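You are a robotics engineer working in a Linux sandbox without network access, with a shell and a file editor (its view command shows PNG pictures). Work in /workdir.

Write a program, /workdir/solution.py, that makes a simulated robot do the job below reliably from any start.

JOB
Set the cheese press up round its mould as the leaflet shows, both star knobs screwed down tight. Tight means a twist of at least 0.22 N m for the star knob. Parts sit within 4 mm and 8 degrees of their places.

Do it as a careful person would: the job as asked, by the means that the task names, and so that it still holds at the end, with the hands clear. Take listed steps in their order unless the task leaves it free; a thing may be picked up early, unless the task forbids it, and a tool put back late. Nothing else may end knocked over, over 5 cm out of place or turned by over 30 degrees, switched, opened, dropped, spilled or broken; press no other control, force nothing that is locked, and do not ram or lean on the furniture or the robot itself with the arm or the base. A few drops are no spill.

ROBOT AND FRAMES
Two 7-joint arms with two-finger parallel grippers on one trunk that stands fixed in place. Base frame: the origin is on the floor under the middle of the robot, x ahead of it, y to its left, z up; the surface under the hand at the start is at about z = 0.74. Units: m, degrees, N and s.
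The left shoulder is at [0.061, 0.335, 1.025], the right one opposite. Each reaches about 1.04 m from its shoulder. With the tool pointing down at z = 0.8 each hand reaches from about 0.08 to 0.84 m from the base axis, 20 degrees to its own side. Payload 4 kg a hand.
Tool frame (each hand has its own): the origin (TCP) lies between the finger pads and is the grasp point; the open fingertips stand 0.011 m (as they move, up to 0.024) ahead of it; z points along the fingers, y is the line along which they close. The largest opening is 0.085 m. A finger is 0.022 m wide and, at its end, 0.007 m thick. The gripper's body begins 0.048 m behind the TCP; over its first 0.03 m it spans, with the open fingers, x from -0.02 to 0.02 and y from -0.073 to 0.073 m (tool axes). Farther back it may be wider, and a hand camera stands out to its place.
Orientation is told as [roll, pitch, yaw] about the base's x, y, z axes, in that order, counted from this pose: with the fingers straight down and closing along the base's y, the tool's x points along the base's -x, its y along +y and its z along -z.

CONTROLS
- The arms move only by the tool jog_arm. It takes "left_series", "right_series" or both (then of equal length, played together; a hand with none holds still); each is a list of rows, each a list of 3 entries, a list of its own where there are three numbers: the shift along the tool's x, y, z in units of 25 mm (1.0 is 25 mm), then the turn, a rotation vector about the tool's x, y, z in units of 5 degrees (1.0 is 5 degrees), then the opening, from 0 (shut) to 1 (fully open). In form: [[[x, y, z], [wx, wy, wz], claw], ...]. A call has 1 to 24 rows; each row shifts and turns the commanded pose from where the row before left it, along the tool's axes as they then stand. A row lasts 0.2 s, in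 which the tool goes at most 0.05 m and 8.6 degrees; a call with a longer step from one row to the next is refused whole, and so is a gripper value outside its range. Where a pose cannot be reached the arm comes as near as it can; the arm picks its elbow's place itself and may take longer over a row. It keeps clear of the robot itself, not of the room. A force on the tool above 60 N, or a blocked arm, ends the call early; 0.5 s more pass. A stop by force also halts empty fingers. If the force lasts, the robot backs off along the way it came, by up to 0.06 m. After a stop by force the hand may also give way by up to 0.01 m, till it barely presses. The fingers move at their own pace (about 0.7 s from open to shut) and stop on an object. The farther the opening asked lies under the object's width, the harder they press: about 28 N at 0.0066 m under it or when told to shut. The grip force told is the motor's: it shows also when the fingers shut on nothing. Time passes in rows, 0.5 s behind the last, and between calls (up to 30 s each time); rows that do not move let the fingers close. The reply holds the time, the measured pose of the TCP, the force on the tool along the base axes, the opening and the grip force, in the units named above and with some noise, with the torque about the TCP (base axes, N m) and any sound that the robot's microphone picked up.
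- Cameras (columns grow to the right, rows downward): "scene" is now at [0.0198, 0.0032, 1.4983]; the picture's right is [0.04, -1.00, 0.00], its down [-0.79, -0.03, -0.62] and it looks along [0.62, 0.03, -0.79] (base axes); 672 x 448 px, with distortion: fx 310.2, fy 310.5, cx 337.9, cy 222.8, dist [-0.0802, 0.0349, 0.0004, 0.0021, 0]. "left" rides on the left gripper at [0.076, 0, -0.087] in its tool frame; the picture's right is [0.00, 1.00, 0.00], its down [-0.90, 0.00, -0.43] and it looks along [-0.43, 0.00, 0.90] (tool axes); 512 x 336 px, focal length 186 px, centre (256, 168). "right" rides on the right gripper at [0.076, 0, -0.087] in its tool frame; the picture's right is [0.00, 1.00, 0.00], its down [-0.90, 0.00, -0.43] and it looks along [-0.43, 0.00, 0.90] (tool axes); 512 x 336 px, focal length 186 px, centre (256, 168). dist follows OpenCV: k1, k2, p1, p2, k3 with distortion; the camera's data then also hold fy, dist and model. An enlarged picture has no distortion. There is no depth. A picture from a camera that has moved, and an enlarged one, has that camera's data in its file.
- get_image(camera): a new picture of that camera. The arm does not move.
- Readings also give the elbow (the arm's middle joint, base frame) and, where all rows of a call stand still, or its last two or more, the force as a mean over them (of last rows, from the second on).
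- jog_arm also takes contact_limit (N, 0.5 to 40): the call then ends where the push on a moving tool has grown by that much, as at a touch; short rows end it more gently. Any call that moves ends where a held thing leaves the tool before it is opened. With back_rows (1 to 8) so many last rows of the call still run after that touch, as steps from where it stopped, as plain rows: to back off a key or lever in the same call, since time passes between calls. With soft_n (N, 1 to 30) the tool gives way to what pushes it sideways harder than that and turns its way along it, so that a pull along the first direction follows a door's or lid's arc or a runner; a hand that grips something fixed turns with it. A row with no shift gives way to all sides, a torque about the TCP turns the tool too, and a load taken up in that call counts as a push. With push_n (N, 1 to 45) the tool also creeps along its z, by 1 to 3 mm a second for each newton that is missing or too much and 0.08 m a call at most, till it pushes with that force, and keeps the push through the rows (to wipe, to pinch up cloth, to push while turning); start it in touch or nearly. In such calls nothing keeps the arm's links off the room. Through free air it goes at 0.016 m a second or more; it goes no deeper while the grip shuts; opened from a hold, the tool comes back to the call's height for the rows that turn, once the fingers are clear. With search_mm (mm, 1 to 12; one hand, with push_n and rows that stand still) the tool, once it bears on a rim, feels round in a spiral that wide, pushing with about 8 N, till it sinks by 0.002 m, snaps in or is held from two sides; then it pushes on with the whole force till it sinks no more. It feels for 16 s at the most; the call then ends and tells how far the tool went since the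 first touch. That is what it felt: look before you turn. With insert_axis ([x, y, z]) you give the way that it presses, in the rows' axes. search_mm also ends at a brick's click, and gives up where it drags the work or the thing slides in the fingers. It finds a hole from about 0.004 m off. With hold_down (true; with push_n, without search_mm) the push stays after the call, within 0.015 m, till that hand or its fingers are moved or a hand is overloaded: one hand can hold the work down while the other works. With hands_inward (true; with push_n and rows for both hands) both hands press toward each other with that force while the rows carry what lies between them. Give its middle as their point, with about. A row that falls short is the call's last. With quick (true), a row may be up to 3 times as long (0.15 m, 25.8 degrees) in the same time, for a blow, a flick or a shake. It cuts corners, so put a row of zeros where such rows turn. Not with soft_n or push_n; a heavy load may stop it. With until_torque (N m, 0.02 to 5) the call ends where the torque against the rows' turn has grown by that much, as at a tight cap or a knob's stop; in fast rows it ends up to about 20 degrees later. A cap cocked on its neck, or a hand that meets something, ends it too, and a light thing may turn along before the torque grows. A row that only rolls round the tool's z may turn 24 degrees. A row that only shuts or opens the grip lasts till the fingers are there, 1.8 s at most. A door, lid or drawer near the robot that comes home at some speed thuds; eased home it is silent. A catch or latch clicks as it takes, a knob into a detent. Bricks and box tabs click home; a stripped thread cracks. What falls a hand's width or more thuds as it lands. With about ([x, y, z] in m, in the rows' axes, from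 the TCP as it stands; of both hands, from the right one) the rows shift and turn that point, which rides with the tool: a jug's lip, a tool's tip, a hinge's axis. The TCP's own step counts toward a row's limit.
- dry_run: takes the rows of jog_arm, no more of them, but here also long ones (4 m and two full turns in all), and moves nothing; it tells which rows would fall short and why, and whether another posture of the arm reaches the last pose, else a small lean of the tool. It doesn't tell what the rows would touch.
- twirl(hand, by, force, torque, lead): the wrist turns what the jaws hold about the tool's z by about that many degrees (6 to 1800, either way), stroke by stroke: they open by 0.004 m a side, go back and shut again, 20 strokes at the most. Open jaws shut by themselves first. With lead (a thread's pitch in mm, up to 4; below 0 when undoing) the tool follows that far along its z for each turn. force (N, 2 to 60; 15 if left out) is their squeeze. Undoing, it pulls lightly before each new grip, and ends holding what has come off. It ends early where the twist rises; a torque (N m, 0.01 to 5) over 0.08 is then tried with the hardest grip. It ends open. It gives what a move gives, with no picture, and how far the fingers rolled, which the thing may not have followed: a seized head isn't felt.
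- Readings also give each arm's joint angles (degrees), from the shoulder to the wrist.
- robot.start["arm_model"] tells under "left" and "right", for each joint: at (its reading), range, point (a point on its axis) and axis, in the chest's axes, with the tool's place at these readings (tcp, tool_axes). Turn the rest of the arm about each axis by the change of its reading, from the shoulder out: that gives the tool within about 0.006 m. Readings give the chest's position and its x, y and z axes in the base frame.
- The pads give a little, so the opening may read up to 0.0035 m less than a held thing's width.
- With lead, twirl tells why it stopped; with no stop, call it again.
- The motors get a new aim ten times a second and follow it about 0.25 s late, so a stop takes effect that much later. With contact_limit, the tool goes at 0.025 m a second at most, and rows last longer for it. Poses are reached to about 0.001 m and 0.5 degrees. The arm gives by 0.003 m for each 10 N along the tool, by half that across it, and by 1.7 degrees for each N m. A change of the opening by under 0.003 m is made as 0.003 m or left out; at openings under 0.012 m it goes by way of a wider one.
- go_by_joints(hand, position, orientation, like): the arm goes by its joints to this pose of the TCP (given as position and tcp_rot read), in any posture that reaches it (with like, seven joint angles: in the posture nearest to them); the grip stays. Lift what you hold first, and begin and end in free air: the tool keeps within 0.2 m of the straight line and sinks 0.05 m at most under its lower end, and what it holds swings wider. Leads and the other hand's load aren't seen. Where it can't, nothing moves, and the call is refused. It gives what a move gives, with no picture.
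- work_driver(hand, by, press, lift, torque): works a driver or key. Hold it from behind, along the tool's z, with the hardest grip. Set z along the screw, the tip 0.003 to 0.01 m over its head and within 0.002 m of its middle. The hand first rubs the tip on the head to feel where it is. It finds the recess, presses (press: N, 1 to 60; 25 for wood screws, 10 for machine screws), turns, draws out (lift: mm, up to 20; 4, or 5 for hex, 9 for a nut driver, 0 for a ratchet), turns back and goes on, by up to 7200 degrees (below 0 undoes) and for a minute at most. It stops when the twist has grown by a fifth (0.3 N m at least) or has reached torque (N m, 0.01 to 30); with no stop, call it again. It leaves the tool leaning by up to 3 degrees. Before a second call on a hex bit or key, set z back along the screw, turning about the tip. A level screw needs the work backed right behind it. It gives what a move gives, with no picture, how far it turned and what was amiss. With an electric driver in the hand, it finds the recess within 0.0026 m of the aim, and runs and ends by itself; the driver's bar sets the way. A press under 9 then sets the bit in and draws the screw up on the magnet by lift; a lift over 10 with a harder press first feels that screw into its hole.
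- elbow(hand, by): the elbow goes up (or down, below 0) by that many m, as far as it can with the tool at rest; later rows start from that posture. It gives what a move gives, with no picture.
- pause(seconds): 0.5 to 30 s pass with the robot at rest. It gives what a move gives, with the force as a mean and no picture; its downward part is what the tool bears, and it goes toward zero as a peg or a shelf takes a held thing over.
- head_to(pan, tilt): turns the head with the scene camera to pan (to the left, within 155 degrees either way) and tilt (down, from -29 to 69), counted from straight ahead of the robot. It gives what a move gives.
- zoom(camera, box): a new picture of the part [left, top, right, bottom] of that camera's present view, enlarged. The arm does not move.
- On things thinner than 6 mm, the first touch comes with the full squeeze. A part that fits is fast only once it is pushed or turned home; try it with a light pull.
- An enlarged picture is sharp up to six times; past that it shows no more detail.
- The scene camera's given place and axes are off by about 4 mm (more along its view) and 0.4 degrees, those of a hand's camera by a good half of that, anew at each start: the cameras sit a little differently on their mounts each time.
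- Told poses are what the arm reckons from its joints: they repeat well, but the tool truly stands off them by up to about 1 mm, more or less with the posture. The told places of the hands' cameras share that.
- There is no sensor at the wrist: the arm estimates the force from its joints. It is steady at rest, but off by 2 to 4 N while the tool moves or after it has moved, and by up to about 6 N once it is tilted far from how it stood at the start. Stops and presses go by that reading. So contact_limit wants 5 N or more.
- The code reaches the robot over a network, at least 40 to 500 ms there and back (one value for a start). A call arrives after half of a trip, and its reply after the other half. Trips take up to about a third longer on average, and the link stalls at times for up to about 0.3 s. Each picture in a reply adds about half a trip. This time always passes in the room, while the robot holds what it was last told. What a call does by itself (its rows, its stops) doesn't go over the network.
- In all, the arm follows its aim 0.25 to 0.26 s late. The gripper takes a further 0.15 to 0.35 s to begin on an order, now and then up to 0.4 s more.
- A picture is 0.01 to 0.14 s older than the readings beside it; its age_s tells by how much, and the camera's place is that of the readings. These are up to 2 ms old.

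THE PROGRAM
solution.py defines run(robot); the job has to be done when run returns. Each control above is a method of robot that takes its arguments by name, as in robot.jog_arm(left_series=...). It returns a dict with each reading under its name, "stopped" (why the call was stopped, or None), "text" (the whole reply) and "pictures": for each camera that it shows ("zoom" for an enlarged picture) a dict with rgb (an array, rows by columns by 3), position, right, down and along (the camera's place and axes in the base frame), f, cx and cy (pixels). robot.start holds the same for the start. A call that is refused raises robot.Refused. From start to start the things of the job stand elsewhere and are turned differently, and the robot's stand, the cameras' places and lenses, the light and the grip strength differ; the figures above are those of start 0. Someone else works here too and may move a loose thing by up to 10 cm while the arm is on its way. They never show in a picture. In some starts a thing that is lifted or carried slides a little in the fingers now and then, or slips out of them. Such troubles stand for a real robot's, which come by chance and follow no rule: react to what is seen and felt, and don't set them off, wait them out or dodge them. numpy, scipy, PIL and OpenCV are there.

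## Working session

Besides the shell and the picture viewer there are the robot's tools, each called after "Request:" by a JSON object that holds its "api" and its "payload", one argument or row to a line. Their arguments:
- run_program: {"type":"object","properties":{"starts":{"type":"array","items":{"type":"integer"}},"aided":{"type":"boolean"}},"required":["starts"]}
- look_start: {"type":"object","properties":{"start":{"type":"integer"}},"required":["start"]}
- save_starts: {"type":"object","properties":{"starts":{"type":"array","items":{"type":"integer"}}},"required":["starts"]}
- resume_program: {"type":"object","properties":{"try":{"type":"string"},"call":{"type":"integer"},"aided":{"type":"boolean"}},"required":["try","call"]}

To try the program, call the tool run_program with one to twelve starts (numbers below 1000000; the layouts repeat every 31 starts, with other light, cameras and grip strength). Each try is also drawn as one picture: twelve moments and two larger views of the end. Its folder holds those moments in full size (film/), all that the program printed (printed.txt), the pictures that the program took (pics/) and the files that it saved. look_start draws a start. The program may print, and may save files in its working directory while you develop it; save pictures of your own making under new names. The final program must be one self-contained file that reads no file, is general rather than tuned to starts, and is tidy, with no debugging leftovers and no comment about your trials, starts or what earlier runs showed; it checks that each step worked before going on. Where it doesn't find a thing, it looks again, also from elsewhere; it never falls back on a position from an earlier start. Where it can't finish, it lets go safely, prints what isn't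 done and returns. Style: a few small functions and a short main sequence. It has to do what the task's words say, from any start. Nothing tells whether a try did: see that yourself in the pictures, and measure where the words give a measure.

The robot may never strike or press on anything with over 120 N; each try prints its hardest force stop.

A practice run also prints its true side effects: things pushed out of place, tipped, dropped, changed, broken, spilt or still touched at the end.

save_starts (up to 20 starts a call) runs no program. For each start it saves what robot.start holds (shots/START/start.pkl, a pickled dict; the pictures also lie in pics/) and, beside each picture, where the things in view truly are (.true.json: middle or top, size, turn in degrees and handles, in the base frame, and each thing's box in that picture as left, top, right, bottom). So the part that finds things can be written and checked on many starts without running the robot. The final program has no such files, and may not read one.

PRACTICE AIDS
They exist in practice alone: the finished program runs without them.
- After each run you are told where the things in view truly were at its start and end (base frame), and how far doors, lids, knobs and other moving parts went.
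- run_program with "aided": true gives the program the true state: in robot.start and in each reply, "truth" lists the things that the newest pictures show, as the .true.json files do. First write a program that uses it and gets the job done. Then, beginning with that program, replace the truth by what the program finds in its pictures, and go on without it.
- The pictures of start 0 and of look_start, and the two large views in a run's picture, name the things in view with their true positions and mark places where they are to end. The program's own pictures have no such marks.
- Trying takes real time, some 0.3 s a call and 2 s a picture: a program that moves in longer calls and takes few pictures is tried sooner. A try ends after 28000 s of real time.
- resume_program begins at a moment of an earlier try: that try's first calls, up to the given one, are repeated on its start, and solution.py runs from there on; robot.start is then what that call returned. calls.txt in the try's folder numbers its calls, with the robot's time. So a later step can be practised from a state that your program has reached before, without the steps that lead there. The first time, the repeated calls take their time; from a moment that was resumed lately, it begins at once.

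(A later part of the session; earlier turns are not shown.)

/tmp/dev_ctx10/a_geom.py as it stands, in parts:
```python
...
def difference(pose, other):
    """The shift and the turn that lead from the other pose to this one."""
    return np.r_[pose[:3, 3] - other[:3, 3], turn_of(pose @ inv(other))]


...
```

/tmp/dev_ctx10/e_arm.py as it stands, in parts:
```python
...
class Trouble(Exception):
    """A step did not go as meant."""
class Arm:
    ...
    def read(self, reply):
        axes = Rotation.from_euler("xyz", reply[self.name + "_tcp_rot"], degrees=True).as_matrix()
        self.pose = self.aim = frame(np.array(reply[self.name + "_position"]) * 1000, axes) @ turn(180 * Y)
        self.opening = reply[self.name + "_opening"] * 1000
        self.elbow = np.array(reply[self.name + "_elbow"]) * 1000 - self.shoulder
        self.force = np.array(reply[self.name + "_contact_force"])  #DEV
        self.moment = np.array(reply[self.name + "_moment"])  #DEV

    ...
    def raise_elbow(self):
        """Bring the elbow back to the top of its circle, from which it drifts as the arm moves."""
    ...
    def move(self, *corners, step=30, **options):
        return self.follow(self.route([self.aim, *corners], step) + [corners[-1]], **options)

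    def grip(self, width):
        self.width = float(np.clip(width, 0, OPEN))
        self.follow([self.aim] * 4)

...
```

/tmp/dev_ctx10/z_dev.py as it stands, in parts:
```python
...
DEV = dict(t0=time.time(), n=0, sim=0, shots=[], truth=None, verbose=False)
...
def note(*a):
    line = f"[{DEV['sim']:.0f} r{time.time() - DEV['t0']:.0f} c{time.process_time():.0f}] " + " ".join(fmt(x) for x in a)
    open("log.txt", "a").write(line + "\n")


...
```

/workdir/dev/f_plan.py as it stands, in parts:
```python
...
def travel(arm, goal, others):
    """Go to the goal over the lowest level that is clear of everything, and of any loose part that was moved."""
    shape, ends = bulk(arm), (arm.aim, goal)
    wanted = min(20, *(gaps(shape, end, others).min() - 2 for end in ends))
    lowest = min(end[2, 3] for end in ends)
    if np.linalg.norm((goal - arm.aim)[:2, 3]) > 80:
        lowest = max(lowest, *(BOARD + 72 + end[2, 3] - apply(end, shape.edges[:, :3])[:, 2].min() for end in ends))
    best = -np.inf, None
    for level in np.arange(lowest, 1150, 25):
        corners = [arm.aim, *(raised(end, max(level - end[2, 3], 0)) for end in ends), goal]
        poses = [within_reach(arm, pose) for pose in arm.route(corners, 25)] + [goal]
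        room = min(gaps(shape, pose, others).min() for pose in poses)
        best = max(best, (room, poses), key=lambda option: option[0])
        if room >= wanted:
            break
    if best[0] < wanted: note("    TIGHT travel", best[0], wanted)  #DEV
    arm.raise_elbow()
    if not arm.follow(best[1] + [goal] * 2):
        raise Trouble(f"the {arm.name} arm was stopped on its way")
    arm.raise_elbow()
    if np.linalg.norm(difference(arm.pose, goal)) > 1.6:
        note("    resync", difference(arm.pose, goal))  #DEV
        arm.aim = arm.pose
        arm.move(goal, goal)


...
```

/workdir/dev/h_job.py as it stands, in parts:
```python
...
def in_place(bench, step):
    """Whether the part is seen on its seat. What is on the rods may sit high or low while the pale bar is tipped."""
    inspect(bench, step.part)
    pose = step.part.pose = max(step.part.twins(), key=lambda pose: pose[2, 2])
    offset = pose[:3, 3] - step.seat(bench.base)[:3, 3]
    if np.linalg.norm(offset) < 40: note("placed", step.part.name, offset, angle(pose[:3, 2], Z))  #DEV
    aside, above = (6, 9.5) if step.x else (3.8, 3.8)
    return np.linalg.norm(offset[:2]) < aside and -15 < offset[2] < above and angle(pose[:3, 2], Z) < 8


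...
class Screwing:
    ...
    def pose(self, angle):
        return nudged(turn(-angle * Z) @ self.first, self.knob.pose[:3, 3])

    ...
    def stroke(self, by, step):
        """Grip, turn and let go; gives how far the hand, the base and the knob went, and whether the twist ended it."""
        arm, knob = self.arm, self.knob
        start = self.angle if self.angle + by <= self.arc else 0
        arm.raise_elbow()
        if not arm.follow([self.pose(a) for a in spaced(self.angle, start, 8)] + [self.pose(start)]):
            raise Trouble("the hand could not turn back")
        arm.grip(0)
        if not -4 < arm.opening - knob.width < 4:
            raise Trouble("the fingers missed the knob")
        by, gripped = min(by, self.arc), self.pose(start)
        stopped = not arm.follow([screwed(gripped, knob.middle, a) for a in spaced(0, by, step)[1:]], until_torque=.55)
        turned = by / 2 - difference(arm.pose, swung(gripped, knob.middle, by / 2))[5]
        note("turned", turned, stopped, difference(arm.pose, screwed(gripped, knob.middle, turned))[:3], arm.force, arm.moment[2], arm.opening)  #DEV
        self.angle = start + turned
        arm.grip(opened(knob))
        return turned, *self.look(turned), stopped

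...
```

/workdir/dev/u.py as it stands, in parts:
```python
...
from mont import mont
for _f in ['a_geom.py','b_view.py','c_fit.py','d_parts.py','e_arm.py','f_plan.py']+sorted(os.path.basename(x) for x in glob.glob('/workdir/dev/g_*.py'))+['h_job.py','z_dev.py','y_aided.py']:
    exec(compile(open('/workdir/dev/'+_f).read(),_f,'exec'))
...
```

```bash
cd /workdir/dev && cat a_geom.py b_view.py c_fit.py
```

```text
"""Assembles the cheese press. Lengths are in mm, angles in degrees, poses are 4x4 matrices."""
from contextlib import suppress
from copy import copy
from dataclasses import dataclass
from functools import cache, partial
from itertools import product, zip_longest

import cv2
import numpy as np
from numpy.linalg import inv
from scipy.spatial.transform import Rotation

X, Y, Z = np.eye(3)


# ---------------------------------------------------------------- poses

def unit(v):
    return v / np.maximum(np.linalg.norm(v, axis=-1, keepdims=True), 1e-9)


def frame(at=(0, 0, 0), axes=np.eye(3)):
    pose = np.eye(4)
    pose[:3, :3], pose[:3, 3] = axes, at
    return pose


def turn(vector):
    return frame(axes=Rotation.from_rotvec(vector, degrees=True).as_matrix())


def turn_of(pose):
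    return Rotation.from_matrix(pose[:3, :3]).as_rotvec(degrees=True)


def apply(pose, points):
    return np.asarray(points, float) @ pose[:3, :3].T + pose[:3, 3]


def nudged(pose, shift=(0, 0, 0), vector=(0, 0, 0)):
    """The pose shifted, and turned about its own origin, along the outer axes."""
    return frame(pose[:3, 3] + shift, turn(vector)[:3, :3] @ pose[:3, :3])


def raised(pose, height):
    return frame(pose[:3, 3] + height * Z, pose[:3, :3])


def difference(pose, other):
    """The shift and the turn that lead from the other pose to this one."""
    return np.r_[pose[:3, 3] - other[:3, 3], turn_of(pose @ inv(other))]


def angle(a, b):
    return np.degrees(np.arccos(np.clip(unit(a) @ unit(b), -1, 1)))


def heading(v):
    return np.degrees(np.arctan2(v[1], v[0]))


def spaced(first, last, longest):
    return np.linspace(first, last, 1 + int(np.ceil(abs(last - first) / longest)))


# ---------------------------------------------------------------- shapes

@dataclass
class Shape:
    """Edges are rows of (point, tangent, radius): with a radius, the outline of a round bar."""
    edges: np.ndarray
    distance: callable

    def __add__(self, other):
        return Shape(np.vstack([self.edges, other.edges]),
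                     lambda p: np.minimum(self.distance(p), other.distance(p)))

    def placed(self, pose):
        edges = np.c_[apply(pose, self.edges[:, :3]), self.edges[:, 3:6] @ pose[:3, :3].T, self.edges[:, 6]]
        back = inv(pose)
        return Shape(edges, lambda p: self.distance(apply(back, p)))


def path(points, radius=0):
    middles, tangents = (points[1:] + points[:-1]) / 2, unit(np.diff(points, axis=0))
    return np.vstack([np.c_[middles, tangents, np.full(len(middles), r)] for r in {radius, -radius}])


def line(a, b, radius=0, step=3):
    return path(np.linspace(a, b, 2 + int(np.linalg.norm(np.subtract(a, b)) / step)), radius)


def circle(radius, z, x=0, wave=lambda a: 1):
    a = np.radians(np.arange(-.5, 360))
    rows = path(np.c_[x + radius * wave(a) * np.cos(a), radius * wave(a) * np.sin(a), np.full(len(a), z)])
    return rows[::12 if radius < 7 else 6 if radius < 25 else 4]


def revolved(profile, wave=lambda a: 1):
    """A solid turned from a closed (radius, height) profile that runs outward along its underside first."""
    corners = np.array(profile, float)
    low = np.array([-4, corners[:, 1].min() - 4])
    high = corners.max(0) + 4
    mask = np.zeros(((high - low) * 8).astype(int)[::-1] + 1, np.uint8)
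    drawn = np.where([True, False] & (corners == 0), low, corners)
    cv2.fillPoly(mask, [np.round((drawn - low) * 8).astype(np.int32)], 1)
    table = (cv2.distanceTransform(1 - mask, cv2.DIST_L2, 5) - cv2.distanceTransform(mask, cv2.DIST_L2, 5)) / 8

    def distance(p):
        r, z = np.hypot(p[..., 0], p[..., 1]) / wave(np.arctan2(p[..., 1], p[..., 0])), p[..., 2]
        near_r, near_z = np.minimum(r, high[0] - .2), np.clip(z, low[1], high[1] - .2)
        inner = table[((near_z - low[1]) * 8 + .5).astype(int), ((near_r - low[0]) * 8 + .5).astype(int)]
        return inner + np.hypot(r - near_r, z - near_z)

    edges = [circle(r, z, wave=wave) for r, z in corners if r > 0]
    edges += [line((0, 0, z0), (0, 0, z1), r0, 1.5) for (r0, z0), (r1, z1) in zip(corners, corners[1:])
              if r0 == r1 and z1 > z0 + 4 and wave(0) == 1]
    return Shape(np.vstack(edges), distance)


def box(size, rounding=0):
    half = np.array(size) / 2
    corners = np.array(list(product((-1, 1), repeat=3))) * (half - rounding)
    edges = [line(a, b, rounding, 3 if np.abs(a - b).sum() < 40 else 6) for a, b in product(corners, corners)
             if (a != b).sum() == 1 and a.sum() < b.sum()]

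    def distance(p):
        out = np.abs(p) - half + rounding
        return np.linalg.norm(np.maximum(out, 0), axis=-1) + np.minimum(out.max(-1), 0) - rounding

    return Shape(np.vstack(edges), distance)


def block(low, high, rounding=0):
    return box(np.subtract(high, low), rounding).placed(frame(np.add(low, high) / 2))


def with_edges(shape, *edges):
    return Shape(np.vstack([shape.edges, *edges]), shape.distance)


def coil(radius, wire, turns, heights):
    """A spring whose wire is at the given heights after the given numbers of turns."""
    t = np.linspace(0, turns[-1], int(24 * turns[-1]) + 1)
    points = np.c_[radius * np.cos(2 * np.pi * t), radius * np.sin(2 * np.pi * t), np.interp(t, turns, heights)]

    def distance(p):
        laps = np.arctan2(p[..., 1], p[..., 0])[..., None] / (2 * np.pi) % 1 + np.arange(np.ceil(turns[-1]))
        gap = np.abs(np.interp(laps, turns, heights) - p[..., 2:]).min(-1)
        return np.hypot(np.hypot(p[..., 0], p[..., 1]) - radius, gap) - wire

    return Shape(path(points, wire), distance)


# ---------------------------------------------------------------- pictures

class View:
    """A picture with the pose of its camera, and whatever may stand in front of the things sought."""

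    def __init__(self, picture, pose, screens=(), faint=.15):
        self.rgb, self.pose, self.screens, self.faint = picture["rgb"], pose, screens, faint
        self.f, self.centre = picture["f"], np.array([picture["cx"], picture["cy"]]) - .5
        tone = cv2.GaussianBlur(np.sqrt(self.rgb.astype(np.float32) + 8), (0, 0), 1)
        self.slope = [cv2.Sobel(tone, -1, 1, 0) / 8, cv2.Sobel(tone, -1, 0, 1) / 8]
        self.lines = self.thin_lines()

    def thin_lines(self):
        """For each pixel on an edge, the cosine and sine of twice its direction, times its clearness."""
        gx, gy = self.slope
        both = np.dstack([(gx * gx - gy * gy).sum(2), 2 * (gx * gy).sum(2)])
        power = np.linalg.norm(both, axis=2)
        way = np.arctan2(both[..., 1], both[..., 0]) / 2
        step = np.dstack([np.cos(way), np.sin(way)])
        grid = np.dstack(np.meshgrid(np.arange(power.shape[1]), np.arange(power.shape[0])))
        ridge = (power >= sample(power, grid + step)) & (power > sample(power, grid - step))
        floor = self.faint ** 2 + 6 * np.percentile(power, 35)
        return (both * (ridge / (power + floor))[..., None]).astype(np.float32)

    def past(self, others, part):
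        """The same view, knowing that the other parts may hide this one."""
        sight = np.linspace(part.middle, self.pose[:3, 3], 30)
        view = copy(self)
        view.screens = [*self.screens, *(o for o in others if o.distance(sight).min() < part.radius)]
        return view

    def project(self, points, shifts=None):
        """The points' pixels; with shifts, a row of them for each shift."""
        q = np.moveaxis(apply(inv(self.pose), points), -1, 0)
        if shifts is not None:
            q = q[:, None].astype(np.float32) + (shifts @ self.pose[:3, :3]).T[..., None].astype(np.float32)
        depth = np.maximum(q[2], 1) / self.f
        return np.stack([q[0] / depth + float(self.centre[0]), q[1] / depth + float(self.centre[1])], -1)

    def scale(self, point):
        """Pixels for each mm at that point."""
        return self.f / apply(inv(self.pose), point)[2]

    def on_level(self, pixels, z):
        rays = np.insert((np.asarray(pixels) - self.centre) / self.f, 2, 1, axis=-1) @ self.pose[:3, :3].T
        return self.pose[:3, 3] + rays * (z - self.pose[2, 3]) / rays[..., 2:]

    def outline(self, shape, pose):
        """The shape's edge points that show in this picture, with their pixels and their normals there.
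        Of points that fall together, one is kept."""
        eye = apply(inv(pose), self.pose[:3, 3])
        points, tangents, radii = shape.edges[:, :3], shape.edges[:, 3:6], shape.edges[:, 6:]
        sight = eye - points
        side = unit(np.cross(tangents, sight))
        toward = np.cross(side, tangents)
        share = radii / np.maximum((toward * sight).sum(1, keepdims=True), 1.01 * np.abs(radii) + 1e-9)
        points = points + radii * (side * np.sqrt(1 - share ** 2) + toward * share)
        pixels = self.project(apply(pose, points))
        keep = ((pixels > 3) & (pixels < np.array(self.rgb.shape[1::-1]) - 4)).all(1)
        points, tangents, pixels = points[keep], tangents[keep], pixels[keep]
        rays = points[:, None] + unit(eye - points)[:, None] * np.geomspace(1, 110, 34)[:, None]
        keep = shape.distance(rays).min(1, initial=9) > -.25
        for screen in self.screens:
            keep[keep] = in_sight(apply(pose, points[keep]), self.pose[:3, 3], screen)
        cells = np.floor(pixels[keep] / (.7 * self.scale(apply(pose, shape.edges[0, :3])))) @ (1, 1e5)
        keep = np.flatnonzero(keep)[np.sort(np.unique(cells, return_index=True)[1])]
        points, pixels = points[keep], pixels[keep]
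        along = unit(self.project(apply(pose, points + .1 * tangents[keep])) - pixels)
        return apply(pose, points), pixels, along[:, ::-1] * (1, -1)

    def nearest_edges(self, pixels, normals, reach):
        """How far along each normal the best edge lies, and how clear it is."""
        steps = np.arange(-np.ceil(reach) - 1, np.ceil(reach) + 2)
        spots = pixels[:, None] + normals[:, None] * steps[:, None]
        along = normals[:, None, ::-1] * (1, -1)
        gx, gy = (sum(sample(g, spots + k * along) for k in (-2, 0, 2)) / 3 for g in self.slope)
        nx, ny = normals[:, None, :1], normals[:, None, 1:]
        across = np.linalg.norm(gx * nx + gy * ny, axis=2)
        slanted = np.linalg.norm(gx * ny - gy * nx, axis=2)[:, 1:-1]
        before, here, after = across[:, :-2], across[:, 1:-1], across[:, 2:]
        peak = (here >= before) & (here > after) & (here > 2 * slanted)
        offset = steps[1:-1] + np.where(peak, (before - after) / np.minimum(before - 2 * here + after, -1e-9) / 2, 0)
        clear = peak * here ** 2 / (here ** 2 + self.faint ** 2)
        best = np.arange(len(pixels)), (clear * np.exp(-(offset / reach) ** 2)).argmax(1)
        return offset[best], clear[best]


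def in_sight(points, eye, screen):
    """Which of the points the screen does not hide from the eye."""
    way, span = unit(eye - points), np.linalg.norm(eye - points, axis=1)
    gone, clear = np.ones(len(points)), np.ones(len(points), bool)
    while (going := np.flatnonzero(clear & (gone < span))).size:
        room = screen.distance(points[going] + way[going] * gone[going, None])
        clear[going] = room > .3
        gone[going] += np.maximum(room, 3)
    return clear


def sample(image, spots):
    """The image's values at rows of pixels."""
    return np.concatenate([cv2.remap(image, some.astype(np.float32), None, cv2.INTER_LINEAR)
                           for some in np.split(spots, range(30000, len(spots), 30000))])


# ---------------------------------------------------------------- fitting shapes to pictures

def edge_equations(shape, pose, view, reach):
    """Weighted rows that tie a shift and a turn of the pose to the edges seen within reach mm."""
    points, pixels, normals = view.outline(shape, pose)
    if len(points) == 0:
        return np.zeros((0, 6)), np.zeros(0)
    reach = max(reach * view.scale(points.mean(0)), 1.5)
    offset, clear = view.nearest_edges(pixels, normals, reach)
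    depth = apply(inv(view.pose), points)[:, 2:]
    pull = np.c_[normals * view.f, -(normals * (pixels - view.centre)).sum(1)] / depth @ view.pose[:3, :3].T
    rows = np.c_[pull, np.radians(np.cross(points - pose[:3, 3], pull))]
    weight = np.sqrt(clear) / (1 + (2.5 * offset / reach) ** 2) / (reach / 1.5)
    return rows * weight[:, None], offset * weight


def refine(shape, pose, views, stiffness, reaches):
    """Pull the pose onto the edges; the 6x6 stiffness holds it back toward where it began."""
    first = pose
    for reach in reaches:
        moved = difference(pose, first)
        rows, offsets = zip(*(edge_equations(shape, pose, view, reach) for view in views))
        step = np.linalg.lstsq(np.vstack([*rows, stiffness]), np.concatenate([*offsets, -stiffness @ moved]))[0]
        pose = nudged(pose, step[:3], step[3:])
    return pose


def stiff(shifts, turns, axes=np.eye(3)):
    """Stiffness for the given spreads of shift and turn along the given axes."""
    spreads = np.r_[np.ones(3) * shifts, np.ones(3) * turns]
    return np.kron(np.eye(2), axes.T) / spreads[:, None]


def hits(shape, pose, views):
    """For each of the shape's visible edge points, how well the pictures show it."""
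    found = [np.zeros(8)]
    for view in views:
        points, pixels, normals = view.outline(shape, pose)
        if len(points):
            slack = max(.3 * view.scale(points.mean(0)), 1)
            offset, clear = view.nearest_edges(pixels, normals, slack)
            found.append(clear * np.exp(-(offset / slack) ** 2))
    return np.concatenate(found)


def evidence(shape, pose, views):
    """How many more of the shape's edge points the pictures show than chance would."""
    return (hits(shape, pose, views) - .24).sum()


def matches(shape, guesses, views, shifts, blur):
    """How well the shape meets the pictures' edges, for each guessed pose moved by each shift."""
    totals, counts = np.zeros((len(guesses), len(shifts))), np.full((len(guesses), 1), 8)
    for view in views:
        shrink = min(1, 1.2 / (blur * view.scale(guesses[0][:3, 3])))
        lines = cv2.resize(view.lines, None, fx=shrink, fy=shrink, interpolation=cv2.INTER_AREA)
        lines = cv2.GaussianBlur(lines, (0, 0), 1.2) / shrink
        for i, pose in enumerate(guesses):
            points, _, normals = view.outline(shape, pose)
            if len(points) == 0:
                continue
            some = slice(None, None, 1 + len(points) // 140)
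            nx, ny = normals[some].T.astype(np.float32)
            for batch in (slice(j, j + 500) for j in range(0, len(shifts), 500)):
                found = sample(lines, (view.project(points[some], shifts[batch]) + .5) * shrink - .5)
                match = found[..., 0] * (nx * nx - ny * ny) + found[..., 1] * (2 * nx * ny)
                totals[i, batch] += np.clip(match, -.1, .3).mean(1) * len(points)
            counts[i] += len(points)
    return totals / counts


def peaks(values, places, apart, count):
    """The indices of the highest values whose places lie so far apart."""
    values = values.copy()
    for _ in range(count):
        best = values.argmax()
        if values[best] > -np.inf:
            yield best
        values[np.linalg.norm(places - places[best], axis=1) < apart] = -np.inf


def grid(reach, step, axes=np.eye(3)):
    marks = [np.arange(-(r // step), r // step + 1) * step for r in reach]
    return np.stack(np.meshgrid(*marks), -1).reshape(-1, 3) @ axes.T


def locate(shape, guesses, views, shifts, stiffness, blur=1.2, tries=6):
    """The pose near one of the guesses that suits the pictures best, and the share of its edges that they show."""
    found = [(values[i], nudged(pose, shifts[i]))
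             for pose, values in zip(guesses, matches(shape, guesses, views, shifts, blur))
             for i in peaks(values, shifts, 3 * blur, 3)]
    starts = [guesses[0], *(pose for _, pose in sorted(found, key=lambda f: -f[0])[:tries])]
    reaches = np.geomspace(2 * max(blur, 1.2), .3, 7)
    poses = [refine(shape, pose, views, stiffness, reaches) for pose in starts]
    best = refine(shape, max(poses, key=lambda pose: evidence(shape, pose, views)), views, stiffness, reaches[2:])
    return best, hits(shape, best, views).mean()
```

```bash
cd /workdir/dev && cat d_parts.py z_dev.py; cat lg.sh; cat /tmp/kk.py
```

```text
# ---------------------------------------------------------------- the parts

TABLE, BOARD, RESTS, PLATE, ROD_X, ROD_TOP = 740, 750, 758, 770, 82.3, 168
KNOB_SEAT, PITCH, TURNS = 156.5, 1.25, 6

# Redness, blueness, brightness and busyness against the board's grey, in the order of finding.
TONES = {"mould": (.04, -.09, .33, .03), "follower": (-.37, .32, -.3, .04),
         "tray": (.01, -.02, -.17, .01), "dark bar": (.29, -.22, -.6, .12), "pale bar": (.19, -.34, 0, .12),
         "pusher block": (.37, -.34, -.78, .06), "pin": (.8, -.02, -.9, .18), "knob": (.08, -.18, -.6, .17),
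         "spring cup": (.03, -.02, -.94, .18), "spring": (.03, -.03, -.22, .23)}


@dataclass(eq=False)
class Part:
    """Grips are (cost, pose of the fingertips in the part), tilts the ways in which it may rest.
    The part fits the same every spin degrees."""
    name: str
    shape: Shape
    width: float = 0
    grips: list = ()
    tilts: tuple = (0,)
    spin: int = 15
    pose: np.ndarray = None

    def __post_init__(self):
        points = self.shape.edges[:, :3]
        self.height = points[:, 2].max()
        self.radius = np.linalg.norm(points - self.height / 2 * Z, axis=1).max() + 2

    @property
    def middle(self):
        return apply(self.pose, self.height / 2 * Z)

    def distance(self, points):
        return self.shape.distance(apply(inv(self.pose), points))

    def upended(self, pose):
        return pose @ frame((30.1 if self.name == "spring" else self.height) * Z) @ turn(180 * X)

    def twins(self):
        """The poses in which the part looks as it does now; a spring may be used either way up."""
        return [self.pose, self.upended(self.pose)] if self.name == "spring" else [self.pose]


def pinches(low, shifts=(0,), leans=(0, 12, -12, 22, -22, 33, -33, 45, -45)):
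    """Grips from above, leaning about the closing line, with the pads' lowest corner at the given height."""
    grips = []
    for lean, shift in product(leans, shifts):
        side = np.sign(lean) or 1
        corner = frame((side * (11 * (1 - abs(lean) / 45) + shift), 0, low)) @ turn(lean * Y) @ turn(180 * X)
        grips.append((abs(lean) / 15 + abs(shift) / 12, corner @ frame((-side * 11, 0, 0))))
    return grips


def side_pinches(part):
    """Grips across the part's middle, also from its side and from beneath, with which it can be turned over."""
    return [((6 - depth + abs(up)) / 4, frame((part.height / 2 + up) * Z) @ turn(side * lean * Y) @ turn(180 * X) @ frame(depth * Z))
            for side, lean, up, depth in product((1, -1), (45, 68, 90, 112, 135), (0, 3, -3), (6, 2.5))]


def star(depth):
    return lambda a: 1 - depth * (1 - np.cos(6 * a)) / 2


def make_plate(pose=None):
    return Part("plate", block((-105, -62, 0), (105, 62, 20), 2.3), pose=pose)


def make_base():
    rod = revolved([(0, 26), (3.85, 26), (3.85, 166.7), (3, ROD_TOP), (0, ROD_TOP)])
    ring = revolved([(46.5, 20), (50, 20), (50, 25), (48, 25), (46.5, 23.5)])
    return Part("base", make_plate().shape + ring + rod.placed(frame(ROD_X * X)) + rod.placed(frame(-ROD_X * X)), spin=180)


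def make_tray():
    shape = revolved([(0, 0), (44.6, 0), (52, 20), (49.3, 20), (42.4, 4.7), (38.4, 4.7), (38.4, 8.5),
                      (36.8, 8.5), (35.5, 4.7), (0, 4.7)])
    wall = frame((0, 46.4, 9.5)) @ turn(-22 * X)
    grips = [(cost, wall @ grip) for cost, grip in pinches(0, leans=(0, 12, -12, 22, -22))]
    return Part("tray", shape, 3.5, grips, (0, 8))


def make_mould():
    shape = revolved([(0, 0), (35, 0), (35, 50), (32.45, 50), (32.45, 29.3), (0, 29.3)])
    return Part("mould", shape, 70, pinches(27), (0, 12, 90))


def make_follower():
    shape = revolved([(0, 0), (30, 0), (31, 1), (31, 7), (30, 8), (10, 8), (10, 30.6), (8.6, 32), (0, 32)])
    return Part("follower", shape, 20, pinches(15), (0, 14))


def make_pusher():
    shape = revolved([(11.5, 0), (19.4, 0), (20, .6), (20, 33.4), (19.4, 34), (0, 34), (0, 24), (10.5, 24), (10.5, 1)])
    return Part("pusher block", shape, 40, pinches(16), (0, 14, 28, 90))


def make_bar(name, height, middle):
    holes = [circle(r, z, x) for x, r in ((-ROD_X, 4.78), (0, middle), (ROD_X, 4.78)) for z in (0, height)]
    shape = with_edges(block((-102, -14, 0), (102, 14, height)), *holes)
    grips = [(cost + extra, grip) for extra, low in ((0, 2), (2, 6)) for cost, grip in pinches(low, range(-60, 61, 20))]
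    return Part(name, shape, 28, grips, (0, 13, 26), 180)


def make_cup():
    shape = revolved([(4.6, 0), (13.7, 0), (14, .3), (14, 10), (12.5, 10), (11.55, 9), (11.55, 4), (5.4, 4), (4.6, 3.1)])
    return Part("spring cup", shape, 28, pinches(1.7, (0, 3)), (0, 18, 36, 90))


def make_spring():
    return Part("spring", coil(8.83, 2.05, [0, 1, 5, 6], [2.45, 3.2, 26.8, 27.7]), 21.8, pinches(9, (0, 7)), (0, 25, 90))


def make_pin():
    shape = revolved([(0, 0), (3, 0), (3.8, .9), (3.8, 63.1), (3, 64), (0, 64)])
    shape.edges = shape.edges[np.abs(shape.edges[:, 2] - 63.1) > .01]
    bands = [circle(3.8, z + side) for z in (46, 51, 56) for side in (-.6, .6)]
    return Part("pin", with_edges(shape, *bands), 7.6, pinches(42, (0, 12.5)), (0, 90))


def make_knob():
    grip = revolved([(4.28, 6.4), (16.7, 6.4), (18.1, 7.8), (18.1, 17.6), (16.7, 19), (4.28, 19)], star(.145))
    grip.edges = grip.edges[np.hypot(*grip.edges[:, :2].T) > 6]
    hub = revolved([(4.28, 0), (9, 0), (9, 6.4), (4.28, 6.4)])
    shape = with_edges(grip + hub, circle(9.8, 19, wave=star(.18)), circle(4.28, 19))
    return Part("knob", shape, 33, pinches(6, (0, 3)), (0, 14, 30, 90))


def make_board():
    """The parts board with its rests, pegs and pin holder, and the table under it."""
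    shape = block((-390, -150, 0), (390, 150, 10))
    for x, y in product((-55, 55), (62, 112)):
        shape += block((x - 3, y - 18, 10), (x + 3, y + 18, 18))
    for x, y, radius, top in ((-255, 25, 5.5, 20), (255, 25, 5.5, 20), (-190, 5, 11, 24)):
        shape += revolved([(0, 10), (radius, 10), (radius, top), (0, top)]).placed(frame((x, y, 0)))
    return Part("board", shape + Shape(np.zeros((0, 7)), lambda p: p[..., 2]), spin=180)


def make_leaflet():
    return Part("leaflet", block((-210, -6, 0), (210, 6, 325)))


import pickle, time  #DEV
DEV = dict(t0=time.time(), n=0, sim=0, shots=[], truth=None, verbose=False)
np.set_printoptions(precision=2, suppress=True, linewidth=170)


def fmt(x):
    if isinstance(x, (float, np.floating)): return f"{x:.2f}"
    if isinstance(x, tuple): return "(" + " ".join(fmt(y) for y in x) + ")"
    return str(x)


def note(*a):
    line = f"[{DEV['sim']:.0f} r{time.time() - DEV['t0']:.0f} c{time.process_time():.0f}] " + " ".join(fmt(x) for x in a)
    open("log.txt", "a").write(line + "\n")


def dev_call(arm, control, arguments, reply):
    DEV["sim"] = reply["time_s"]
    DEV["text"] = reply["text"]
    DEV["joints"] = np.array(reply[arm.name + "_joint angles"])
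    open("joints.txt", "a").write(f"{DEV['sim']:.0f} {arm.name} {control} {DEV['joints'].round().astype(int).tolist()} el {(np.array(reply[arm.name + '_elbow']) * 1000).round().astype(int).tolist()} at {arm.pose[:3, 3].round().astype(int).tolist()} tw {arm.twist(arm.pose):.0f} lean {angle(arm.pose[:3, 2], -Z):.0f}\n")
    extra = [l for l in reply["text"].split("\n") if "sound" in l or "crack" in l or "thud" in l or "click" in l]
    if extra: note("  SOUND", extra)
    if reply["stopped"]: note("  STOP", arm.name, control, reply["stopped"][:95], arm.pose[:3, 3], arm.force)
    elif DEV["verbose"]: note("  ", arm.name, control, arm.pose[:3, 3], arm.force, arm.moment, arm.opening)


def dev_shot(tag, views, fits, k=2):
    """fits: list of (shape, pose)"""
    for view in views:
        im = cv2.resize(view.rgb, None, fx=k, fy=k, interpolation=cv2.INTER_CUBIC)
        for (shape, pose), col in zip(fits, [(0, 255, 0), (255, 0, 255), (0, 255, 255), (255, 255, 0)] * 9):
            for u in view.outline(shape, pose)[1]:
                cv2.circle(im, tuple(np.round((u + .5) * k - .5).astype(int).tolist()), 1, col, -1)
        DEV["n"] += 1
        cv2.imwrite(f"v{DEV['n']:03d}_{tag.replace(' ', '_')}.jpg", im[:, :, ::-1], [cv2.IMWRITE_JPEG_QUALITY, 88])
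        with open("views.pkl", "ab") as f:
            pickle.dump(dict(n=DEV["n"], tag=tag, png=cv2.imencode(".png", view.rgb)[1], f=view.f, cx=view.centre[0] + .5, cy=view.centre[1] + .5,
                             pose=view.pose, tool=getattr(view, "tool", None), fits=[p for _, p in fits], opening=getattr(view, "opening", None)), f)


def dev_truth(bench, arm):
    T = bench.robot.get_image(camera=arm.name).get("truth") if bench.robot.start.get("truth") else []
    note("   truth", [(t["name"][-4:], t["centre"], t["yaw"], t.get("tilt")) for t in T if "knob" in t["name"] and t["centre"][2] > .85 or "base" in t["name"]])


def dev_hold(arm, pinch):
    open("holds.txt", "a").write(repr((DEV["n"], arm.load.name, arm.hold.tolist())) + "\n")
#!/bin/bash
# lg.sh run : the essentials of each log
for d in /workdir/runs/$1*; do echo "== $(basename $d): $(grep -c . $d/log.txt) lines; $(tail -1 $d/log.txt | cut -c1-80)"; grep -E "TROUBLE|FAILED|STOP|SOUND|OFF|TIGHT|felt|strokes" $d/log.txt | grep -v "torque grew" | sed -E 's/^\[([0-9]+) r[0-9]+ c[0-9]+\] +/\1 /; s/  +/ /g; s/jog_arm stopped in//; s/\((left|right) hand\)//; s/the force on the tool changed by as much as was asked; the comma?n?/contact/' | cut -c1-170; done
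import sys,re
for s in sys.argv[1:]:
    print('==',s)
    L=open(f'/workdir/runs/{s}/log.txt').read().split('\n'); out=[]; cur=''
    for l in L:
        r=l.split('] ',1)[-1].strip()
        if r.startswith('strokes'): out.append('\n'+' '.join(r.split()[2:])+':')
        elif r.startswith('turned'):
            t=r.split(); cur=f"{float(t[1]):.0f}{'S' if t[2]=='True' else ''}/M{t[-2]}/o{t[-1][:4]}"
        elif r.startswith('knob') and cur:
            m=re.search(r'drag (\S+) went (\S+) z (\S+)',r)
            d=float(m.group(1))
            out.append(f"{cur}>{float(m.group(2)):.0f}"+(f'd{d:.0f}' if abs(d)>1.5 else '')+(f'@{m.group(3)}' if float(m.group(2))>30 else '')); cur=''
    print(' '.join(out))
```

```bash
cd /workdir/dev && rm -rf /tmp/dev_ctx11 && cp -r /workdir/dev /tmp/dev_ctx11 && python3 - <<'E'
import re
def sub(f,a,b):
    s=open(f).read(); assert s.count(a)==1,(f,a,s.count(a)); open(f,'w').write(s.replace(a,b))
sub('f_plan.py','''    arm.raise_elbow()
    if np.linalg.norm(difference(arm.pose, goal)) > 1.6:
        note("    resync", difference(arm.pose, goal))  #DEV
        arm.aim = arm.pose
        arm.move(goal, goal)
''','''    arm.raise_elbow()
    arm.settle(goal)
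''')
sub('e_arm.py','''    def grip(self, width):''','''    def settle(self, goal):
        """Make up for what the last move fell short of its goal."""
        if np.linalg.norm(difference(self.pose, goal)) > 1.6:
            note("    resync", difference(self.pose, goal))  #DEV
            self.aim = self.pose
            self.move(goal, goal)

    def grip(self, width):''')
sub('h_job.py','''            raise Trouble("the hand could not turn back")
''','''            raise Trouble("the hand could not turn back")
        arm.settle(self.pose(start))
''')
sub('h_job.py','''    aside, above = (6, 9.5) if step.x else (3.8, 3.8)
''','''    aside, above = 6 if step.mouth > 70 else 3.8, 9.5 if step.x else 3.8
''')
E
grep -n "def tighten" -A 16 h_job.py; python3 /tmp/kk.py 036_start23 036_start13 036_start12 | cut -c1-2500
```

```text
578:    def tighten(self):
579-        """Turn on in short strokes until the knob stands fast while the fingers slip on it, the twist stops
580-        the hand, or the whole press turns along; gives how far the knob went."""
581-        total = resisted = went = 0
582-        while resisted < 40:
583-            turned, dragged, went, stopped = self.stroke(14 if went > 4 else 8, 2)
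584-            total += went
585-            resisted = 40 if dragged > 4 else 0 if went > 4 else resisted + (20 if stopped else max(turned, 1))
586-            if total > 1200:
587-                raise Trouble("the knob does not tighten")
588-        if self.step.z > KNOB_SEAT + 2:
589-            raise Trouble("the knob sticks above the bar")
590-        return total
591-
592-
593-def screw_down(bench, attempt):
594-    """Run the first knob down to the bar, so that the bar stays level, and tighten both by turns until neither gives."""
== 036_start23

left 0.00 118.46 270: 270/M-0.14/o33.6>271@163.06 270/M0.04/o33.6>270@162.12 270/M0.19/o33.6>271@161.18 270/M0.06/o33.6>269@160.25 270/M0.22/o33.6>270@159.31 270/M0.01/o33.6>270@158.37 270/M0.03/o33.6>271@157.43 254/M0.13/o33.6>253@156.55 
left 22.00 13.50 90: 90/M0.17/o34.0>90@163.69 90/M0.04/o32.9>90@163.38 90/M-0.06/o34.0>90@163.06 90/M0.20/o32.9>90@162.75 90/M0.07/o34.0>89@162.44 90/M0.11/o32.4>91@162.13 90/M0.17/o34.0>90@161.82 90/M0.17/o32.4>90@161.50 90/M0.28/o34.0>89@161.20 90/M0.04/o32.4>90@160.88 90/M0.26/o34.0>89@160.57 90/M0.29/o32.4>89@160.26 90/M0.20/o33.6>82@159.98 90/M0.19/o32.4>62@159.77 8/M0.12/o33.6>25 14/M0.01/o33.6>15 14/M0.04/o33.6>14 14/M0.06/o33.6>13 14/M0.07/o33.6>14 14/M0.26/o33.6>14 14/M0.00/o34.0>14 14/M0.07/o34.0>15 14/M-0.04/o34.0>14 14/M0.27/o34.0>14 14/M0.14/o34.0>14 14/M0.34/o34.0>14 14/M0.09/o33.1>14 14/M0.16/o33.1>15 14/M0.27/o32.9>15 14/M0.14/o32.9>15 14/M0.05/o32.4>15 14/M0.35/o32.4>14 14/M0.19/o33.6>14 14/M-0.02/o33.6>15 14/M0.16/o33.6>14 14/M0.23/o33.6>14 14/M0.25/o33.6>14 14/M0.09/o33.6>14 14/M0.25/o33.6>14 14/M0.24/o33.6>15 14/M0.19/o33.6>14 14/M0.28/o33.6>14 14/M0.21/o33.6>14 14/M0.11/o33.6>14 14/M-0.06/o32.4>13 14/M0.07/o32.4>15 14/M0.34/o32.4>14 14/M0.20/o32.4>14 14/M0.06/o32.4>14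 14/M0.24/o32.4>14 14/M0.06/o33.6>13 14/M0.22/o33.6>14 14/M0.14/o33.6>14 14/M0.20/o33.6>14 14/M0.19/o33.6>14 14/M0.13/o33.6>14 14/M0.10/o34.0>14 14/M0.28/o34.0>14 14/M0.11/o33.6>14 14/M0.23/o33.6>14 14/M0.28/o33.6>14 14/M0.20/o33.6>14 14/M0.25/o32.4>14 14/M0.23/o32.4>14 14/M0.37/o32.4>14 14/M0.12/o32.4>14 14/M0.24/o32.4>14 14/M0.22/o32.4>13 14/M0.14/o33.6>13 14/M0.22/o33.6>14 14/M0.24/o33.6>14 14/M0.11/o33.6>13 14/M0.27/o33.6>14 14/M0.32/o33.6>14 14/M0.10/o34.0>14 14/M0.19/o34.0>13 14/M0.39/o34.0>15 14/M0.17/o34.0>14 14/M0.37/o34.0>14 14/M0.20/o34.0>14 14/M0.28/o32.9>14 14/M0.12/o32.9>15 14/M0.26/o32.4>14 14/M0.13/o32.4>14 14/M0.14/o32.4>14 14/M0.47/o32.4>14 14/M0.25/o32.4>6 14/M0.06/o32.4>14 14/M0.25/o32.4>15 13/M0.22/o32.4>13 10S/M0.09/o32.4>6d2 1S/M0.07/o32.4>-2d2 5S/M0.21/o33.1>2 
left 0.00 120.63 270: 8/M0.33/o33.6>8 14/M0.32/o33.6>14 14/M0.12/o33.6>14 14/M0.16/o33.6>14 14/M0.22/o33.6>14 14/M0.31/o33.6>14 14/M0.26/o33.6>14 14/M0.19/o33.6>14 14/M0.29/o33.6>14 14/M0.33/o33.6>14 14/M0.36/o33.6>13 14/M0.47/o33.6>15 13/M0.38/o33.6>11 14/M0.17/o33.6>0 8/M0.21/o32.9>0 4S/M0.20/o32.4>-0 
left 0.00 105.86 270: 8/M0.24/o33.1>0 7/M0.55/o32.4>0 2S/M0.15/o32.9>-1 1S/M0.27/o32.9>1
== 036_start13

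right 22.00 74.65 90: 90/M-0.07/o34.0>90@163.69 90/M-0.02/o32.8>89@163.38 90/M-0.09/o34.0>90@163.07 90/M0.04/o32.3>89@162.76 90/M0.09/o34.0>90@162.44 90/M-0.03/o32.3>90@162.13 90/M0.11/o34.0>90@161.82 90/M-0.06/o32.3>90@161.50 90/M0.10/o34.0>90@161.19 90/M-0.01/o32.3>91@160.88 90/M0.04/o34.0>90@160.56 90/M-0.11/o32.3>90@160.25 90/M0.01/o34.0>90@159.94 90/M0.03/o32.3>91@159.62 90/M-0.10/o34.0>91@159.31 90/M0.01/o32.3>90@158.99 90/M0.01/o34.0>90@158.68 90/M0.01/o32.3>91@158.36 90/M-0.13/o34.0>90@158.05 90/M0.21/o32.3>90@157.74 90/M-0.01/o34.0>90@157.43 90/M0.06/o32.8>90@157.12 90/M-0.02/o34.0>89@156.81 73/M-0.06/o32.8>74@156.55 90/M0.10/o32.3>91@156.23 90/M-0.07/o34.0>89@155.93 90/M0.07/o32.8>91@155.61 90/M-0.06/o34.0>89@155.30 86/M-0.06/o32.8>87@155.00 
right 22.00 83.87 150: 150/M0.19/o33.6>149@163.48 150/M0.11/o34.0>149@162.96 150/M0.08/o34.0>149@162.45 150/M0.13/o33.6>150@161.93 150/M0.12/o32.8>149@161.41 150/M0.02/o32.8>148@160.89 150/M0.04/o33.2>148@160.38 150/M0.27/o33.6>149@159.86 150/M0.14/o34.0>149@159.35 150/M0.22/o33.6>149@158.83 150/M0.20/o33.2>149@158.31 150/M0.08/o32.3>148@157.79 150/M0.18/o32.3>144@157.29 150/M0.21/o32.3>142@156.80 72/M0.01/o32.3>61d5@156.59 8/M0.00/o32.3>7 13/M0.10/o32.3>13 6S/M-0.03/o32.8>4 1S/M-0.10/o32.8>1 1S/M0.02/o32.8>0 
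right 22.00 69.87 90: 7S/M-0.17/o33.6>7 13/M0.09/o34.0>10 14/M0.02/o33.6>4 13/M0.02/o32.3>3 8/M0.22/o32.3>7 3S/M-0.04/o32.3>3 7/M0.32/o32.3>7 3S/M-0.05/o32.3>3 4S/M-0.04/o32.3>4 
right 0.00 111.72 210: 8/M0.13/o33.6>1 8/M-0.04/o32.8>-0 2S/M-0.14/o32.3>-1 2S/M-0.23/o32.3>-1d2 
right 22.00 64.96 90: 
right 0.00 111.92 210:
== 036_start12

left 0.00 73.26 210: 210/M0.21/o33.9>210@163.27 210/M0.00/o33.6>210@162.54 210/M0.17/o32.3>206@161.83 210/M0.22/o32.6>211@161.09 210/M0.23/o33.6>211@160.36 210/M0.08/o33.9>210@159.63 210/M0.20/o33.9>210@158.90 210/M0.08/o33.6>210@158.18 210/M0.00/o32.3>209@157.45 210/M0.27/o32.6>212@156.71 46/M0.26/o33.6>46@156.55 210/M0.20/o32.3>210@155.82 210/M0.10/o32.6>211@155.09 210/M0.13/o33.3>210@154.36 103/M0.20/o33.9>103@154.00 
right 0.00 160.84 270: 270/M0.15/o32.6>271@163.06 270/M0.15/o33.9>269@162.13 270/M0.23/o32.6>270@161.19 269/M0.33/o32.3>255@160.30 270/M0.21/o32.3>251@159.43 270/M0.09/o33.6>262@158.52 270/M0.03/o33.6>269@157.59 145S/M-0.06/o32.3>136@157.11 46S/M0.06/o32.3>44@156.96 116/M0.51/o32.3>116@156.56 7/M0.52/o32.6>7 8S/M0.12/o32.6>7 1S/M0.13/o32.6>0 0S/M0.22/o32.6>0 
left 0.00 72.79 210: 7/M0.53/o32.3>1 2S/M0.07/o32.3>1 1S/M0.01/o32.3>1 
left 0.00 82.00 210: 
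right 0.00 162.47 270:
```

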